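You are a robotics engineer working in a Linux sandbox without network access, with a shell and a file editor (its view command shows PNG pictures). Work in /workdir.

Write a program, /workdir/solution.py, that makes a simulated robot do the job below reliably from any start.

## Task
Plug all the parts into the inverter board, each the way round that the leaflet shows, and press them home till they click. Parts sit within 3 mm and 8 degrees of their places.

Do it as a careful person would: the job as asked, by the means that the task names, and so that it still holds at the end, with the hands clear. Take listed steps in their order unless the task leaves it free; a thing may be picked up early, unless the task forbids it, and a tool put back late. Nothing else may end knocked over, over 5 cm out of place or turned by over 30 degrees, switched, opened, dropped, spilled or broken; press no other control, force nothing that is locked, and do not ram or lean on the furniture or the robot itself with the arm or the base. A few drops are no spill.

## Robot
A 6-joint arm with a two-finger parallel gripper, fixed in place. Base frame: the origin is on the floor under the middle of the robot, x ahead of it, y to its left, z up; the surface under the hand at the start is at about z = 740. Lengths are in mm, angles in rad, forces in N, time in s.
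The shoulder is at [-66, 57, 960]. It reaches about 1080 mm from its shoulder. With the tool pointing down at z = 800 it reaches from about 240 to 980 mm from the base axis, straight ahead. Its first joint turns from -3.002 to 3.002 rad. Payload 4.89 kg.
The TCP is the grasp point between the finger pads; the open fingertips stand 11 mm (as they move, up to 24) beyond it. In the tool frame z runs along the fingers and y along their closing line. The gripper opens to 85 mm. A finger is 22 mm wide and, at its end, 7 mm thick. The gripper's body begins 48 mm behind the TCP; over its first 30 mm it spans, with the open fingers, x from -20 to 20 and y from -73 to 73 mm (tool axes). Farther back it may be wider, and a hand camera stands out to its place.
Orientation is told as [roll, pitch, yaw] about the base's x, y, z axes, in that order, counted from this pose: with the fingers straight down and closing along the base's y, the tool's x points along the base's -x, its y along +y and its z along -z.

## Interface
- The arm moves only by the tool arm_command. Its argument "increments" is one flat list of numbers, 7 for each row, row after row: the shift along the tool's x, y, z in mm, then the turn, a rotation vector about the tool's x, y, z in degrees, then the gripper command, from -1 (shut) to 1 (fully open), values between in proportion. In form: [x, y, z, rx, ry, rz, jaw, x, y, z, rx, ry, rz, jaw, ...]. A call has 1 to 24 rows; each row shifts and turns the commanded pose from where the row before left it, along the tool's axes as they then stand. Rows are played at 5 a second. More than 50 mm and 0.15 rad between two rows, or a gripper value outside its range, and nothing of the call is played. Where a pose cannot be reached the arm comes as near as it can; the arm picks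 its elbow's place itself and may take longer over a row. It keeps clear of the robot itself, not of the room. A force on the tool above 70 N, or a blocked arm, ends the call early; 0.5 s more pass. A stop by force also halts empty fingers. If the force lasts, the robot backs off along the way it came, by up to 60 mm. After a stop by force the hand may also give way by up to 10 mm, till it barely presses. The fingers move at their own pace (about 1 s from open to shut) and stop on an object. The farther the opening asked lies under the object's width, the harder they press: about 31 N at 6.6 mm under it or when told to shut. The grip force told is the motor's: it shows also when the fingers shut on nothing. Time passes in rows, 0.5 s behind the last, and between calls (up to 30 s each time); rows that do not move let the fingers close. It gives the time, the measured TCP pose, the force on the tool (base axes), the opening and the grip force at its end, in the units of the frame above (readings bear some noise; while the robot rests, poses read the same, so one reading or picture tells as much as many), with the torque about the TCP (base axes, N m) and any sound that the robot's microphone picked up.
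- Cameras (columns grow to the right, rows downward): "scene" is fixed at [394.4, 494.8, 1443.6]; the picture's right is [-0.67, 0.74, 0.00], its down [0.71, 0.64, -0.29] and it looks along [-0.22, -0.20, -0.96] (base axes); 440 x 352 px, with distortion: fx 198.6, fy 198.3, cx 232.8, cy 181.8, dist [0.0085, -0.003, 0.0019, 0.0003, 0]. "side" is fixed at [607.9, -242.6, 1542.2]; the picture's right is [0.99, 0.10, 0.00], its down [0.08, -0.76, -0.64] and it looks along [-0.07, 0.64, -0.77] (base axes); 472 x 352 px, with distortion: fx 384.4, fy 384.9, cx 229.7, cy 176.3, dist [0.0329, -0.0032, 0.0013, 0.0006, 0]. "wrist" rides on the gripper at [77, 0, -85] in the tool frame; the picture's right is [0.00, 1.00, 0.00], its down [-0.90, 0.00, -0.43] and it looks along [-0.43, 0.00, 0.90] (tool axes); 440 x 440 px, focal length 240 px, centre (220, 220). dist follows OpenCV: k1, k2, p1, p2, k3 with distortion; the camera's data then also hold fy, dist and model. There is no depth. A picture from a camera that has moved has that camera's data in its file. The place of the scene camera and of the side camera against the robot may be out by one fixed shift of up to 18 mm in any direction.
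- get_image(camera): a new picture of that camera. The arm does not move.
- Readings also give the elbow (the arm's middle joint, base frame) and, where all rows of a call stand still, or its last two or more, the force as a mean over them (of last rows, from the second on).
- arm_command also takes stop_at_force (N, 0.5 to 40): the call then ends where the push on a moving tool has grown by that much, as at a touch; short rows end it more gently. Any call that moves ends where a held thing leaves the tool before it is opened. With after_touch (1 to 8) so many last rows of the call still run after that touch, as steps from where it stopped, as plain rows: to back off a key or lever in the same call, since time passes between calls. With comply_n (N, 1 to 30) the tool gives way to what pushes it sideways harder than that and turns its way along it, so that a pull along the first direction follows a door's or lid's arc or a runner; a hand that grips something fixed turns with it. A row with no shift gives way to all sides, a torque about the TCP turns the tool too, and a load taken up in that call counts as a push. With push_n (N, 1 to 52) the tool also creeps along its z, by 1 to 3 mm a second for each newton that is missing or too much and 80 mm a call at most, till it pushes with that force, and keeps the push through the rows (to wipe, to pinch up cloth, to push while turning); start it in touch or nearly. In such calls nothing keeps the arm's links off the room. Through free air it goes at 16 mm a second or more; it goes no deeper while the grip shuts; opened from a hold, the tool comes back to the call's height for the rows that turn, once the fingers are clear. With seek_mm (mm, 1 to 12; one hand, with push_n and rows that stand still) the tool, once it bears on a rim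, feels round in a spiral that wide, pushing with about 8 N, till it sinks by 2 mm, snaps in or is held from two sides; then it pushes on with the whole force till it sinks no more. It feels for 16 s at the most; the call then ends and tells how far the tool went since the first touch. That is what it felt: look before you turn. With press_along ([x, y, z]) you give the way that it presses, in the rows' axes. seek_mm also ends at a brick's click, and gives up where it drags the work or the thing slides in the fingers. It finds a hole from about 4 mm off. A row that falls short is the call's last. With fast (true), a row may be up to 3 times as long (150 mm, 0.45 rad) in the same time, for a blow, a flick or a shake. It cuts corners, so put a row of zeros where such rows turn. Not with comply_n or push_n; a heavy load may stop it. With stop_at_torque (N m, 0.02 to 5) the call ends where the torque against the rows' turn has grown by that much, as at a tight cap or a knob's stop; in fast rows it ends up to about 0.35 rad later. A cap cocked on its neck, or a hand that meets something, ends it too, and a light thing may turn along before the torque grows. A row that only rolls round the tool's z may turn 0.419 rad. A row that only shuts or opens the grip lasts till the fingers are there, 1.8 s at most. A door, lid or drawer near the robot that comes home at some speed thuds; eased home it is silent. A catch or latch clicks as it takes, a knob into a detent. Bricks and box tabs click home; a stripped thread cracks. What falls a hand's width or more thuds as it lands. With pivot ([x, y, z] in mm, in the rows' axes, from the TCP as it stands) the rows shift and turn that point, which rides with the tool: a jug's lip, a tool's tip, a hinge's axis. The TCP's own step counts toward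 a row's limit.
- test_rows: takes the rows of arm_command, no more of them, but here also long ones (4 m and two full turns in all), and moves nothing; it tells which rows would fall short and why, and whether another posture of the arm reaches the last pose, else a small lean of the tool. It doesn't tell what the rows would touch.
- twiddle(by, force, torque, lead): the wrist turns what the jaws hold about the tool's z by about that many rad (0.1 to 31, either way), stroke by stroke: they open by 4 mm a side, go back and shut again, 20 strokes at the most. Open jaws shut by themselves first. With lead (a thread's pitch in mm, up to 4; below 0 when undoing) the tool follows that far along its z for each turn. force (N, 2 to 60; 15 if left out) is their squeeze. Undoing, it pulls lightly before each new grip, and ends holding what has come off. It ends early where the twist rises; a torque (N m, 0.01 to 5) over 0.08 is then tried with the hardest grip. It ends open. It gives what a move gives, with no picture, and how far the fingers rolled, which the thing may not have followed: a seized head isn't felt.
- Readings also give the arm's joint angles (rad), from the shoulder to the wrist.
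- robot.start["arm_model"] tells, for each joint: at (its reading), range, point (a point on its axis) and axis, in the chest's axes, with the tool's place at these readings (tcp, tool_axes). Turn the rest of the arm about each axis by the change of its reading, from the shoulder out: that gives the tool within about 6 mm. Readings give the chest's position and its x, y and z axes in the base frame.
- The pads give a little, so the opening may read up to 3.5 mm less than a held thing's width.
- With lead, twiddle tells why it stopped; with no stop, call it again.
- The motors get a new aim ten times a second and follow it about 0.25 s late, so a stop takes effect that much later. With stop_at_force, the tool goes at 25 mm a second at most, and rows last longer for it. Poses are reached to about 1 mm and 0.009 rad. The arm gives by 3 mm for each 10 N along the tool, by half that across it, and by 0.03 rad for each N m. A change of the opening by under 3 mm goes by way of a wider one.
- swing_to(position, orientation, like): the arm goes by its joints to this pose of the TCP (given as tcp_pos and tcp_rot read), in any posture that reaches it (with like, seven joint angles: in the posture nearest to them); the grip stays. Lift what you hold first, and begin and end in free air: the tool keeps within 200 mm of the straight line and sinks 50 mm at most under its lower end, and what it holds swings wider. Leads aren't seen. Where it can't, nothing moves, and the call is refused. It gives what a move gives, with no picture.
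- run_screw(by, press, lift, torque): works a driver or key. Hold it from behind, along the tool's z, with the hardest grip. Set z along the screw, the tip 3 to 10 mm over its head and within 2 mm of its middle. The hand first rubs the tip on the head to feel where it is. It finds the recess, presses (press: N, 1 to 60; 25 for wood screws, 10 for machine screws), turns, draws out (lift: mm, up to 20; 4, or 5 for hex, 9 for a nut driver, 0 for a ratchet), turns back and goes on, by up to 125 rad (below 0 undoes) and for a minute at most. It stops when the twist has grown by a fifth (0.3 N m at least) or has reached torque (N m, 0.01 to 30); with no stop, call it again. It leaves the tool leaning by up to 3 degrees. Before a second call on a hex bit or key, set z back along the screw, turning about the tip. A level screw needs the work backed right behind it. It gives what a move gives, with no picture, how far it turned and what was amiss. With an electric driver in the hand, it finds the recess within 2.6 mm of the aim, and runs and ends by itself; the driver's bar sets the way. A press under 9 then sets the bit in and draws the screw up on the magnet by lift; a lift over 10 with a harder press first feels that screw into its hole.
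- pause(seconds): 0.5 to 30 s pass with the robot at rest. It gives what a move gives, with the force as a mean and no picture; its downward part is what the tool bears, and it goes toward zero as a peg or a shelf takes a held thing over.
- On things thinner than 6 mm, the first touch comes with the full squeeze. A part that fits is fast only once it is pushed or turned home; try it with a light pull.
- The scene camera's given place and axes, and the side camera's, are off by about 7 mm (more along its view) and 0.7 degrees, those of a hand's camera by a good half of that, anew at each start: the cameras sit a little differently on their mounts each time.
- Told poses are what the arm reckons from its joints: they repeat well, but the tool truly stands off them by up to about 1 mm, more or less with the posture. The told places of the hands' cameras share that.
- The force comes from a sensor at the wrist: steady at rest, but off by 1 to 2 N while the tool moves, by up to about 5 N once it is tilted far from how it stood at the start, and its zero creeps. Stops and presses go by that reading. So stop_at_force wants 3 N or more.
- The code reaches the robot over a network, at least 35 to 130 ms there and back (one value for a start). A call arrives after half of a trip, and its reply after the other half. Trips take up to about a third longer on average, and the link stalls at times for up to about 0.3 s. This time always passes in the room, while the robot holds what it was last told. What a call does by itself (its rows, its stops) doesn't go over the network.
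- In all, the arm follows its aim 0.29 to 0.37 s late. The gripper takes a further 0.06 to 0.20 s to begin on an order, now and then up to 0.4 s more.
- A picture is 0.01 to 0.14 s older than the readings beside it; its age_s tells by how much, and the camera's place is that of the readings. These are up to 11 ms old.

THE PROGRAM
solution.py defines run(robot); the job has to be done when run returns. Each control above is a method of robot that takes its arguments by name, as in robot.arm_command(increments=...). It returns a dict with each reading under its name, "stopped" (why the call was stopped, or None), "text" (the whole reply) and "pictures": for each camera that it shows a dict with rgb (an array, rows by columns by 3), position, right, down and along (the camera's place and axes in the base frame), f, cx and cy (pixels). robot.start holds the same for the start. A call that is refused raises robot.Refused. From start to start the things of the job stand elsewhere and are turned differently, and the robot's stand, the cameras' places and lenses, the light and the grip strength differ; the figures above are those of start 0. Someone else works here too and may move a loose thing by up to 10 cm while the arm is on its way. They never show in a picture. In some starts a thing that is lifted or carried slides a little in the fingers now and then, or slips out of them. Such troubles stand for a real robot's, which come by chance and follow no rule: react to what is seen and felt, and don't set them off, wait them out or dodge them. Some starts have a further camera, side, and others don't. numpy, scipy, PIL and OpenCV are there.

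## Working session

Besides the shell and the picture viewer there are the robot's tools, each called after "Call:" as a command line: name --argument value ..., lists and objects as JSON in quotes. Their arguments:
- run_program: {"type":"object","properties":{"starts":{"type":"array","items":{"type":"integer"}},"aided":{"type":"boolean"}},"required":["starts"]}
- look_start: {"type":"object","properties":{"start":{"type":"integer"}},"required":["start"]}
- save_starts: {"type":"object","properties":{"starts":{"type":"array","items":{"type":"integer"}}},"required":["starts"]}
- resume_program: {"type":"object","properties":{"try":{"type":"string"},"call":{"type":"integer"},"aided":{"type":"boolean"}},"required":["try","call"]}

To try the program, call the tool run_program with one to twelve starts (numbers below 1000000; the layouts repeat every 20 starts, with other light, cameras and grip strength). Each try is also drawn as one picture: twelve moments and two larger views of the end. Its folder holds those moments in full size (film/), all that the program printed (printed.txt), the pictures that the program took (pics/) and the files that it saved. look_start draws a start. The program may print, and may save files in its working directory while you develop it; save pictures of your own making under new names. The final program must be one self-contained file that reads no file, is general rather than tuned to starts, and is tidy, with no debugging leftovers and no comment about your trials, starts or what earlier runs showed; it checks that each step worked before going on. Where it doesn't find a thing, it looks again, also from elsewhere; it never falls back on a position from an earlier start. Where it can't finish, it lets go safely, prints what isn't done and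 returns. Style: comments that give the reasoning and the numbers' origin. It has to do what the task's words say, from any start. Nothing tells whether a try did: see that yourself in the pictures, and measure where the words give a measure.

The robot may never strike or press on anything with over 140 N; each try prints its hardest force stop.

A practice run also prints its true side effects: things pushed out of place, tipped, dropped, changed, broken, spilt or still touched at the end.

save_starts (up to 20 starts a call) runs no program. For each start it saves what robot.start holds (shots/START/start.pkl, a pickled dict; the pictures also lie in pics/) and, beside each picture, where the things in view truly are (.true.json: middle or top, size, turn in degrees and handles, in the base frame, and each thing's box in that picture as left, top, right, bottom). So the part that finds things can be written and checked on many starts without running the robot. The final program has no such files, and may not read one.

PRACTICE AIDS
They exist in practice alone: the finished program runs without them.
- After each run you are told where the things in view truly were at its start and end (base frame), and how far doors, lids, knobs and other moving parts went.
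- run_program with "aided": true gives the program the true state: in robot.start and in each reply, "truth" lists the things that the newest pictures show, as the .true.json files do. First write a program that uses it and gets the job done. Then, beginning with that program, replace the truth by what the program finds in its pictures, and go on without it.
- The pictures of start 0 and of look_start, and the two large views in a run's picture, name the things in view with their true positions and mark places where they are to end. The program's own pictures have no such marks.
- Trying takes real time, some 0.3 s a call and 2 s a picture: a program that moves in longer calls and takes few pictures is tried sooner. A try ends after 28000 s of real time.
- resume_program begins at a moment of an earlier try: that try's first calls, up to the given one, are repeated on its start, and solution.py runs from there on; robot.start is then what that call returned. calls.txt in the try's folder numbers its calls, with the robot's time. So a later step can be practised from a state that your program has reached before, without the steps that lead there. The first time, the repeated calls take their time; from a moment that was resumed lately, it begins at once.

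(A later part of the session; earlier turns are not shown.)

View /workdir/v/a.png

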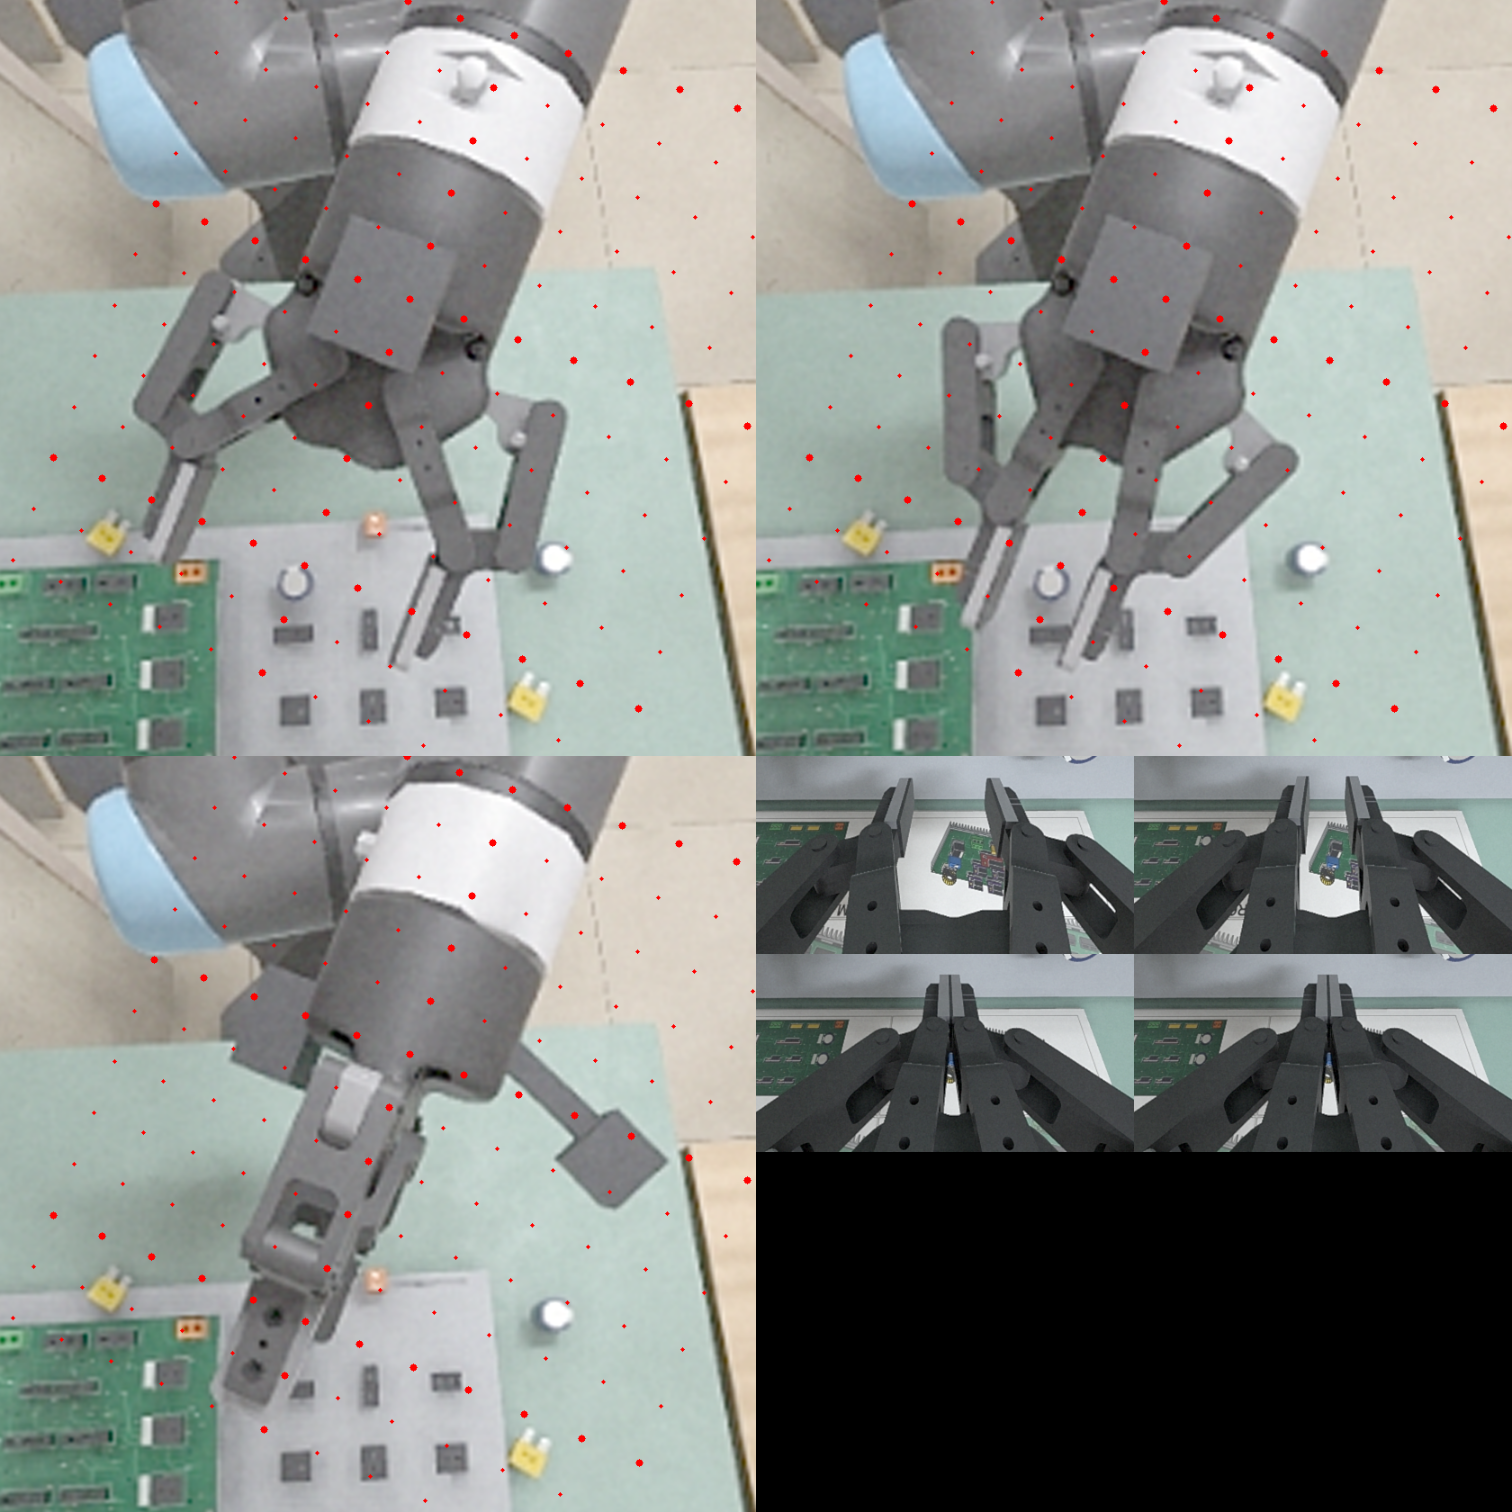

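```bash
cd /workdir && ls -la && cat src/a_geometry.py src/b_shapes.py src/d_edges.py
```

```text
total 120
drwxr-xr-x  8 agent agent 4096 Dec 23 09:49 .
drwxr-xr-x 22 root  root  4096 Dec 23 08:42 ..
-rw-r--r--  1 agent agent 3119 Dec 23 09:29 base0.py
-rw-r--r--  1 agent agent 3176 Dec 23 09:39 board.pkl
-rw-r--r--  1 agent agent 6185 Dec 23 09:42 board2.pkl
-rw-r--r--  1 agent agent 6185 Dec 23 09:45 board3.pkl
-rw-r--r--  1 agent agent 4395 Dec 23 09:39 devlib.py
-rw-r--r--  1 agent agent  655 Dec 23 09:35 dv.py
-rw-r--r--  1 agent agent 4398 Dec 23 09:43 fitboard.py
-rw-r--r--  1 agent agent 5662 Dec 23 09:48 fitparts.py
-rw-r--r--  1 agent agent 1052 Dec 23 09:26 lay.py
-rw-r--r--  1 agent agent 5615 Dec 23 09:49 parts.pkl
drwxr-xr-x  2 agent agent 4096 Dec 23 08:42 pics
-rw-r--r--  1 agent agent  721 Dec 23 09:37 rect.py
-rw-r--r--  1 agent agent  488 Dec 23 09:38 rect2.py
drwxr-xr-x  9 agent agent 4096 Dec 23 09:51 runs
-rw-r--r--  1 agent agent  352 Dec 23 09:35 sh.py
drwxr-xr-x 22 agent agent 4096 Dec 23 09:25 shots
-rw-r--r--  1 agent agent 5155 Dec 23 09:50 solution.py
drwxr-xr-x  2 agent agent 4096 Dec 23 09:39 src
drwxr-xr-x  3 agent agent 4096 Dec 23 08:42 start0
drwxr-xr-x  2 agent agent 4096 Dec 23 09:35 v
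import itertools

import cv2
import numpy as np
from scipy.spatial import ConvexHull
from scipy.spatial.transform import Rotation

# ======================================================================================
# Poses: 4 x 4 matrices, lengths in mm
# ======================================================================================

X, Y, Z = np.eye(3)
TOOL_DOWN = np.diag([-1.0, 1.0, -1.0])  # the tool's axes at roll = pitch = yaw = 0


def unit(v):
    v = np.asarray(v, float)
    return v / np.maximum(np.linalg.norm(v, axis=-1, keepdims=True), 1e-12)


def turn(axis, degrees):
    return cv2.Rodrigues(unit(axis) * np.radians(degrees))[0]


def pose(R=None, p=(0, 0, 0)):
    T = np.eye(4)
    if R is not None:
        T[:3, :3] = R
    T[:3, 3] = p
    return T


def inverse(T):
    return pose(T[:3, :3].T, -T[:3, :3].T @ T[:3, 3])


def place(T, points):
    return np.asarray(points, float) @ T[:3, :3].T + T[:3, 3]


def shifted(T, by):
    return pose(T[:3, :3], T[:3, 3] + by)


def rotvec(R):
    return Rotation.from_matrix(R).as_rotvec()


def twisted(T, twist, about):
    """T shifted by twist[:3] and turned by the rotation vector twist[3:] about a point."""
    R = cv2.Rodrigues(np.array(twist[3:6], float))[0]
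    return pose(R, about - R @ about + twist[:3]) @ T


def twist_between(A, B, point=(0, 0, 0)):
    """Shift of a point that rides on A, and the rotation vector, which take A to B."""
    return np.r_[place(B, point) - place(A, point), rotvec(B[:3, :3] @ A[:3, :3].T)]


def apart(A, B, point=(0, 0, 0)):
    """How far two poses differ: mm at the given point, and degrees."""
    twist = twist_between(A, B, point)
    return np.linalg.norm(twist[:3]), np.degrees(np.linalg.norm(twist[3:]))


def between(A, B, share, point=(0, 0, 0)):
    return twisted(A, share * twist_between(A, B, point), place(A, point))


def heading(v):
    return np.degrees(np.arctan2(v[1], v[0]))


def level(degrees):
    return np.array([np.cos(np.radians(degrees)), np.sin(np.radians(degrees)), 0.0])

# ======================================================================================
# Shapes: every thing is a set of convex prisms with flat marks on them
# ======================================================================================

# Axes in which a prism's outline is drawn, for each direction in which it is drawn out.
PRISM_AXES = {"z": np.array([X, Y, Z]), "y": np.array([X, Z, Y]), "x": np.array([Y, Z, X])}


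class Prism:
    """A convex outline drawn out from lo to hi along an axis.

    bevel is the radius of its rounded edges; a smooth prism stands for a cylinder. With
    facing (+1 or -1) it is only a mark on a face that looks that way along the axis.
    """

    def __init__(self, outline, lo, hi, paint, axis="z", bevel=0.0, smooth=False, facing=0):
        outline = np.array(outline, float)
        if cv2.contourArea(outline.astype(np.float32), oriented=True) < 0:
            outline = outline[::-1]
        self.outline, self.lo, self.hi, self.paint = outline, lo, hi, paint
        self.axes, self.bevel, self.smooth, self.facing = PRISM_AXES[axis], bevel, smooth, facing
        self.sides = np.roll(outline, -1, 0) - outline
        self.outward = unit(self.sides[:, ::-1] * [1, -1])
        self.corners = np.r_[self.lift(outline, lo), self.lift(outline, hi)]
        self.normals = np.r_[self.lift(self.outward, 0), [-self.axes[2], self.axes[2]]]
        self.offsets = np.r_[(self.outward * outline).sum(1), -lo, hi]

    def lift(self, flat, height):
        return np.c_[flat, np.broadcast_to(height, len(flat))] @ self.axes

    def edges(self, spacing):
        """Rows of: point, direction, the two faces' normals, bevel, smooth, length stood for."""
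        rows = []

        def add(a, b, n1, n2, smooth=False):
            length = np.linalg.norm(b - a)
            count = max(1, int(length / spacing + 0.37))
            for s in (np.arange(count) + 0.5) / count:
                rows.append(np.r_[a + s * (b - a), (b - a) / length, n1, n2, self.bevel, smooth,
                                  length / count])

        n = len(self.outline)
        low, high, up = self.corners[:n], self.corners[n:], self.axes[2]
        for i in range(n):
            j = (i + 1) % n
            if self.facing:
                add(high[i], high[j], self.facing * up, self.facing * up)
            else:
                add(low[i], low[j], self.normals[i], -up)
                add(high[i], high[j], self.normals[i], up)
                add(low[j], high[j], self.normals[i], self.normals[j], self.smooth)
        return np.array(rows)

    def skin(self, spacing):
        """Rows of: a point of the surface, its normal, the area that it stands for."""
        def steps(a, b):
            count = max(1, int(abs(b - a) / spacing + 0.6))
            return a + (b - a) * (np.arange(count) + 0.5) / count

        low, high = self.outline.min(0), self.outline.max(0)
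        grid = np.array(list(itertools.product(steps(low[0], high[0]), steps(low[1], high[1]))))
        grid = grid[(grid @ self.outward.T <= self.offsets[:-2] + 1e-6).all(1)]
        area = cv2.contourArea(self.outline.astype(np.float32))
        patches = [(self.lift(grid, height), sign * self.axes[2], area)
                   for sign, height in ((-1, self.lo), (1, self.hi))
                   if self.facing in (0, sign) and len(grid)]
        if not self.facing:
            for corner, side, normal in zip(self.outline, self.sides, self.normals):
                length = np.linalg.norm(side)
                s, h = np.meshgrid(steps(0, length) / length, steps(self.lo, self.hi))
                patches.append((self.lift(corner + s.reshape(-1, 1) * side, h.ravel()), normal,
                                length * (self.hi - self.lo)))
        return np.vstack([np.c_[points, np.tile(np.r_[normal, area / len(points)], (len(points), 1))]
                          for points, normal, area in patches])


def rectangle(a, b):
    return [(a[0], b[0]), (a[1], b[0]), (a[1], b[1]), (a[0], b[1])]


def span(width, middle=0.0):
    return middle - width / 2, middle + width / 2


def circle(radius, a=0.0, b=0.0, count=8):
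    angles = (np.arange(count) + 0.5) * 2 * np.pi / count
    # The corners lie as far outside the true circle as the sides' middles lie inside it.
    radius = radius * 2 / (1 + np.cos(np.pi / count))
    return np.c_[a + radius * np.cos(angles), b + radius * np.sin(angles)]


def box(x, y, z, paint, bevel=0.0):
    return Prism(rectangle(x, y), z[0], z[1], paint, bevel=bevel)


def mark(outline, height, paint, axis="z", facing=1):
    return Prism(outline, height, height, paint, axis, facing=facing)


class Shape:
    """Prisms in one frame, with points along their edges and on their skins."""

    def __init__(self, prisms, spacing=2.0, with_skin=True):
        self.prisms = prisms
        self.solids = [p for p in prisms if not p.facing]
        self.corners = np.vstack([p.corners for p in self.solids])
        self.normals = np.vstack([p.normals for p in self.solids])
        self.offsets = np.concatenate([p.offsets for p in self.solids])
        self.first_face = np.cumsum([0] + [len(p.offsets) for p in self.solids[:-1]])
        self.middle = (self.corners.min(0) + self.corners.max(0)) / 2
        self.radius = np.linalg.norm(self.corners - self.middle, axis=1).max()
        edges = np.vstack([p.edges(spacing) for p in prisms])
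        # An edge that is sunk in another prism never shows.
        outside = edges[:, :3] + 0.1 * (edges[:, 6:9] + edges[:, 9:12])
        self.edges = edges[self.gap(outside) > -0.05]
        if with_skin:
            self.cover_with_skin(spacing)

    def cover_with_skin(self, spacing):
        skins, paints = [], []
        for i, prism in enumerate(self.prisms):
            skin = prism.skin(spacing * (0.6 if prism.facing else 1))
            bare = self.gap(skin[:, :3] + 0.3 * skin[:, 3:6]) > 0
            for later in self.prisms[i + 1:]:
                if later.facing:
                    outside = (skin[:, :3] @ later.normals.T - later.offsets).max(1)
                    bare &= (outside > 0.25) | (skin[:, 3:6] @ later.axes[2] * later.facing < 0.5)
            skins.append(skin[bare])
            paints += [prism.paint] * bare.sum()
        self.skin, self.paints = np.vstack(skins), np.array(paints)

    def gap(self, points):
        """Distance of points from the shape (negative inside; an underestimate off its edges)."""
        heights = points @ self.normals.T - self.offsets
        return np.maximum.reduceat(heights, self.first_face, axis=1).min(1)

    def hides(self, points, eye):
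        """Which of the points the shape hides from an eye; all in the shape's frame."""
        start = (points @ self.normals.T - self.offsets).astype(np.float32)
        rate = (self.normals @ eye - self.offsets).astype(np.float32) - start
        rate[np.abs(rate) < 1e-6] = 1e-6
        crossing = -start / rate
        enter = np.maximum.reduceat(np.where(rate < 0, crossing, 0), self.first_face, axis=1)
        leave = np.minimum.reduceat(np.where(rate > 0, crossing, 1), self.first_face, axis=1)
        return (leave > np.maximum(enter, 0) + 1e-3).any(1)

# ======================================================================================
# Fitting a shape's edges to pictures
# ======================================================================================

def sample(image, pixels):
    """Bilinear look-up of an image at an array (rows, columns, 2) of pixel positions."""
    return cv2.remap(image, pixels.astype(np.float32), None, cv2.INTER_LINEAR,
                     borderMode=cv2.BORDER_REPLICATE)


def visible_edges(view, shape, T, others=()):
    """The edge points of a shape at T that a view shows: world points, directions, mask."""
    e = shape.edges
    eye = place(inverse(T), view.eye)
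    ray = unit(eye - e[:, :3])
    front1, front2 = (e[:, 6:9] * ray).sum(1), (e[:, 9:12] * ray).sum(1)
    outline = (front1 > 0) != (front2 > 0)
    # A crease beside a face seen almost edge-on merges with that face's other edge.
    crease = (np.minimum(front1, front2) > 0.15) & (e[:, 13] == 0)
    index = np.flatnonzero(outline | crease)
    e, ray, outline = e[index], ray[index], outline[index]
    # A rounded edge is seen where the line of sight grazes it; a rounded crease at its middle.
    both = e[:, 6:9] + e[:, 9:12]
    graze = unit(np.cross(e[:, 3:6], ray))
    graze *= np.sign((graze * both).sum(1))[:, None]
    bulge = np.where(outline[:, None], graze, unit(both))
    inward = both / (1 + (e[:, 6:9] * e[:, 9:12]).sum(1))[:, None]
    local = e[:, :3] + e[:, 12:13] * (bulge - inward)
    points = place(T, local)
    seen = view.shows(points) & ~shape.hides(e[:, :3] + 0.25 * bulge + 0.3 * ray, eye)
    seen &= ~view.hidden(points, others)
    return points[seen], e[seen, 3:6] @ T[:3, :3].T, index[seen]


def find_edges(view, points, directions, reach):
    """Looks across each predicted edge, up to reach pixels, for the step in colour.

    Returns how a shift of each point moves its edge in the picture (px per mm), how far off
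    the step lies (px), and how clear it is (0 to 1).
    """
    pixels, rate = view.project(points), view.pixel_rate(points)
    along = unit(np.einsum("nij,nj->ni", rate, directions))
    across = along[:, ::-1] * [1, -1]
    offsets = np.arange(-reach - 1, reach + 1.01, 0.5)
    line = pixels[:, None] + offsets[:, None] * across[:, None]
    profile = sum(sample(view.tones, line + s * along[:, None]) for s in (-1.2, 0, 1.2)) / 3
    step = np.linalg.norm(profile[:, 2:] - profile[:, :-2], axis=2)
    middle, offsets = step[:, 1:-1], offsets[2:-2]
    peak = (middle >= step[:, :-2]) & (middle > step[:, 2:])
    clear = middle ** 2 / (middle ** 2 + view.faint_step ** 2)
    merit = peak * clear * middle ** 0.25 * np.exp(-0.5 * (offsets / (0.75 * reach)) ** 2)
    best, rows = merit.argmax(1), np.arange(len(points))
    left, top, right = (step[rows, best + k] for k in range(3))
    fraction = 0.5 * (left - right) / np.minimum(left - 2 * top + right, -1e-6)
    off = offsets[best] + 0.5 * np.clip(fraction, -0.5, 0.5)
    return np.einsum("ni,nij->nj", across, rate), off, (peak * clear)[rows, best]
```

```bash
cd /workdir && cat base0.py lay.py dv.py devlib.py
```

```text
import numpy as np, time, pickle, os
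from scipy.spatial.transform import Rotation as Rot
R0=np.diag([-1.,1,-1])
def rot_of(rpy): return Rot.from_euler('xyz',rpy).as_matrix()@R0
def rpy_of(R): return Rot.from_matrix(R@R0).as_euler('xyz')
def Rz(a): return Rot.from_euler('z',a,degrees=True).as_matrix()
def Ry(a): return Rot.from_euler('y',a,degrees=True).as_matrix()
def Rx(a): return Rot.from_euler('x',a,degrees=True).as_matrix()
class A:
    def __init__(s,robot):
        s.r=robot; s.last=robot.start; s.jaw=1; s.log=[]
    def pose(s): return np.array(s.last['tcp_pos']),rot_of(s.last['tcp_rot'])
    def rows(s,p0,Ra,p,R,step=45,ang=0.14):
        rv=Rot.from_matrix(Ra.T@R).as_rotvec()
        n=max(1,int(np.ceil(max(np.linalg.norm(p-p0)/step,np.linalg.norm(rv)/ang))))
        out=[];Rc=Ra
        for i in range(n):
            out.append(list(Rc.T@(p-p0)/n)+list(np.degrees(rv/n))+[s.jaw]); Rc=Rc@Rot.from_rotvec(rv/n).as_matrix()
        return out
    def go(s,p,R=None,step=45,**k):
        p0,Ra=s.pose(); p=np.array(p,float)
        if R is None: R=Ra
        rows=s.rows(p0,Ra,p,R,step)
        for i in range(0,len(rows),24):
            t=time.time()
            s.last=s.r.arm_command(increments=[float(x) for r in rows[i:i+24] for x in r],**k)
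            if s.last['stopped']: print('stopped',s.last['stopped']);break
        return s.last
    def pic(s,tag=''):
        r=s.r.get_image(camera='wrist')
        s.log.append((tag,{k:v for k,v in r.items()},dict(s.last)))
        return r
    def save(s): pickle.dump(s.log,open('log.pkl','wb'))
CAM=np.array([77,0,-85.]); ALONG=np.array([-0.4287,0,0.9035])
def view(target,R,d):
    return np.array(target)-d*(R@ALONG)-R@CAM
def ik(p,R):
    w=p-242*R[:,2]-np.array([60,0,960.])
    d=np.hypot(w[0],w[1])
    if d<140: return None
    q1=np.arctan2(w[1],w[0])-np.arcsin(134/d)
    a=np.array([-np.sin(q1),np.cos(q1),0]); r=np.array([np.cos(q1),np.sin(q1),0])
    z=R[:,2]; n=np.cross(z,a); s=np.linalg.norm(n)
    if s<0.15: return None
    n/=s
    w1=w-100*n
    x,h=w1@r,w1[2]; c=(x*x+h*h-425**2-392**2)/(2*425*392)
    if c>0.99 or c<-0.95: return None
    q3=np.arccos(c); q2=np.arctan2(x,h)-np.arctan2(392*np.sin(q3),425+392*c)
    q4=q2+q3-np.arctan2(-n[2],n@r)
    q5=np.arccos(z@a)
    q6=np.arctan2(R[:,1]@n,-R[:,0]@n)
    if abs(q6)>3.0: return None
    return np.array([q1,q2,q3,q4,q5,q6])
def frame(truth):
    c=[t for t in truth if t['name']=='control card'][0]
    B=Rz(c['yaw']); o=np.array(c['centre'])-B@[210,-20,0]; o[2]=0
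    return o,B
def goq(a,p,R,up=None):
    """via joint-consistent yaw"""
    p0,Ra=a.pose(); qa=ik(p0,Ra); qb=ik(np.array(p,float),R)
    if qb is None: return False
    q6=a.last['joint angles'][6]
    if abs(qb[5]-q6)>2.0 or (up and np.linalg.norm(p-p0)>150):
        if up:
            a.go([p0[0],p0[1],max(p0[2],up)])
        pm=(np.array(p)+a.pose()[0])/2
        if up: pm[2]=max(pm[2],up)
        az=np.degrees(np.arctan2(pm[1],pm[0]-60)-np.arcsin(134/np.hypot(pm[0]-60,pm[1]))-(qb[5]+q6)/2)
        a.go(pm,Rz(az)@R0)
        if up: a.go([p[0],p[1],max(p[2],up)],R)
    a.go(p,R); return True
import json,glob,pickle,numpy as np
def things(s):
    T={}
    for f in glob.glob(f'/workdir/shots/{s}/pics/*.true.json'):
        for t in json.load(open(f))['things']:
            T[(t['name'],tuple(t['centre']))]=t
    return [t for k,t in sorted(T.items())]
def board(s):
    T=things(s)
    c=[t for t in T if t['name']=='control card'][0]
    a=np.radians(c['yaw']); R=np.array([[np.cos(a),-np.sin(a)],[np.sin(a),np.cos(a)]])
    return np.array(c['centre'][:2])-R@[210,-20],c['yaw'],R
if __name__=='__main__':
  for s in range(20):
    o,y,R=board(s)
    b=[t['centre'] for t in things(s) if 'main' in t['name']]
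    print('START',s,o.round(),y,b)
    out=[]
    for t in things(s):
        if 'main' in t['name']: continue
        p=R.T@(np.array(t['centre'][:2])-o)
        if 'card' in t['name'] and t['tilt']<5 and t['yaw']==y: continue
        out.append(f"{t['name'].split()[0][:3]}{t['name'].split()[1][:3]}({p[0]:.0f},{p[1]:.0f},z{t['foot_top_z'][0]:.0f},t{t['tilt']},r{np.hypot(*t['centre'][:2]):.0f})")
    print('   ',' '.join(out))
import pickle,cv2,numpy as np
from base0 import *
def load(d): return pickle.load(open(f'/workdir/runs/{d}/log.pkl','rb'))
up=lambda im,f:cv2.resize(im,None,fx=f,fy=f,interpolation=cv2.INTER_CUBIC)
def gam(im,g=0.7): return (255*(im/255.)**g).astype(np.uint8)
def grid(ims,n):
    h=max(i.shape[0] for i in ims);w=max(i.shape[1] for i in ims)
    ims=[cv2.copyMakeBorder(i,0,h-i.shape[0],0,w-i.shape[1],cv2.BORDER_CONSTANT) for i in ims]
    while len(ims)%n: ims.append(np.zeros_like(ims[0]))
    return np.vstack([np.hstack(ims[i:i+n]) for i in range(0,len(ims),n)])
def im_of(l): return np.ascontiguousarray(l[1]['pictures']['wrist']['rgb'][:,:,::-1])
import glob,pickle,sys,os
for f in ['a_geometry','b_shapes','d_edges']: exec(open(f'/workdir/src/{f}.py').read())
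import dv,lay
MOUNT=pose(np.array([[0,1,0],[-0.9028,0,-0.4300],[-0.4300,0,0.9028]]).T,[76.9,0,-83.6])
OPEN=[True]
class DV:
    def __init__(s,j):
        R=Rotation.from_matrix(np.array([j['right'],j['down'],j['along']]).T).as_matrix()
        s.told=pose(R,j['position']); s.f=s.f0=j['f']; s.rgb=j['rgb']; s.set(np.eye(4))
        s.tones=cv2.GaussianBlur(np.sqrt((cv2.morphologyEx(s.rgb,cv2.MORPH_OPEN,cv2.getStructuringElement(cv2.MORPH_RECT,(3,3))) if OPEN[0] else s.rgb).astype('f4')+8)*16,(0,0),0.6); s.faint_step=5.
    def set(s,fix,w=np.eye(4)):
        s.T=w@s.told@fix; s.eye=s.T[:3,3]; s.A=s.T[:3,:3].T
    def project(s,P):
        q=(P-s.eye)@s.A.T; return 219.5+s.f*q[:,:2]/q[:,2:]
    def pixel_rate(s,P):
        q=(P-s.eye)@s.A.T; return s.f/q[:,2,None,None]*(s.A[None,:2]-(q[:,:2]/q[:,2:])[:,:,None]*s.A[2])
    def shows(s,P):
        q=(P-s.eye)@s.A.T; x=s.project(P); ok=(q[:,2]>30)&(x>4).all(1)&(x<435).all(1)
        i=np.clip(x,0,439).astype(int); return ok&~FM[i[:,1],i[:,0]]
    def hidden(s,P,others):
        h=np.zeros(len(P),bool)
        for sh,T in others: h|=sh.hides(place(inverse(T),P),place(inverse(T),s.eye))
        return h
FM=np.zeros((440,440),np.uint8)
pl=np.array([(0,320),(50,305),(80,270),(112,245),(145,245),(155,290),(120,365),(125,400),(160,375),(220,375),(220,440),(0,440)])
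cv2.fillPoly(FM,[pl,pl*[-1,1]+[440,0]],1); FM=FM>0
def draw(v,items,f=4,roi=None,g=0.6):
    im=dv.gam(v.rgb[:,:,::-1],g); 
    x0,y0,x1,y1=roi or (0,0,440,440)
    x0=max(x0,0);y0=max(y0,0)
    im=dv.up(np.ascontiguousarray(im[y0:y1,x0:x1]),f)
    for sh,T in items:
        P,D,i=visible_edges(v,sh,T)
        for x in v.project(P): cv2.circle(im,tuple(np.round(((x+0.5-[x0,y0])*f-0.5)*8).astype(int)),7,(0,0,255),-1,cv2.LINE_AA,3)
    return im
def bundle(build,par,sets,free,reaches,percam=False,fitcam=True,fitf=False,damp=1.0,verbose=True):
    """sets: list of dict(views,T,cam=dict(fix,f)); par dict"""
    for reach in reaches:
        sh=build(par); dP=[]
        for k in free:
            p=dict(par);p[k]+=1e-4; s2=build(p)
            dP.append((s2.edges[:,:3]-sh.edges[:,:3])/1e-4 if len(s2.edges)==len(sh.edges) else sh.edges[:,:3]*0)
        dP=np.array(dP).reshape(len(free),len(sh.edges),3)
        nv=sum(len(s['views']) for s in sets); n=len(free)+13*len(sets)+6*nv
        H=np.zeros((n,n));b=np.zeros(n);vi=0;rs=[]
        prior=np.ones(n)/damp**2
        for si,s in enumerate(sets):
            o=len(free)+13*si; T=s['T']; c=s['cam']
            prior[o:o+6]=[.01]*3+[10]*3; prior[o+6:o+12]=([.01]*3+[10]*3) if fitcam else 1e12; prior[o+12]=10 if fitf else 1e14
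            for v in s['views']:
                ov=len(free)+13*len(sets)+6*vi; vi+=1
                pv=np.array([1/.3**2]*3+[1/.001**2]*3)*20 if percam else np.ones(6)*1e12
                prior[ov:ov+6]=pv
                if not hasattr(v,'w'): v.w=np.zeros(6)
                b[ov:ov+6]-=pv*v.w*percam
                v.f=v.f0*c['f']; v.set(c['fix'],twisted(np.eye(4),v.w,v.told[:3,3]))
                P,D,i=visible_edges(v,sh,T,s.get('others',()))
                if len(P)<5: continue
                g,off,cl=find_edges(v,P,D,reach)
                w=cl/(1+(off/(0.25*reach))**2)**2*np.minimum(sh.edges[i,14],2)/2
                gc=g@v.A.T; q=(P-v.eye)@v.A.T
                J=np.c_[np.einsum('nj,knj->nk',g@T[:3,:3],dP[:,i]),g,np.cross(P-T[:3,3],g),-gc,-np.cross(q,gc),(gc[:,:2]*q[:,:2]).sum(1),-g,-np.cross(P-v.eye,g)]
                idx=np.r_[np.arange(len(free)),o+np.arange(13),ov+np.arange(6)]
                H[np.ix_(idx,idx)]+=J.T@(J*w[:,None]); b[idx]+=J.T@(w*off); rs.append(off[cl>0.7])
        d=np.linalg.solve(H+np.diag(prior),b); vi=0
        for k,x in zip(free,d): par[k]+=x
        for si,s in enumerate(sets):
            o=len(free)+13*si; s['T']=twisted(s['T'],d[o:o+6],s['T'][:3,3]); c=s['cam']
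            c['fix']=c['fix']@twisted(np.eye(4),d[o+6:o+12],np.zeros(3)); c['f']*=1+d[o+12]
            for v in s['views']:
                ov=len(free)+13*len(sets)+6*vi; vi+=1; v.w=v.w+d[ov:ov+6]
        if verbose: print('reach',reach,'median |off|',np.median(np.abs(np.concatenate(rs))).round(3),len(np.concatenate(rs)))
    return par
def views_of(d,tags): return [DV(l[1]['pictures']['wrist']) for l in dv.load(d) if l[0] in tags]
```

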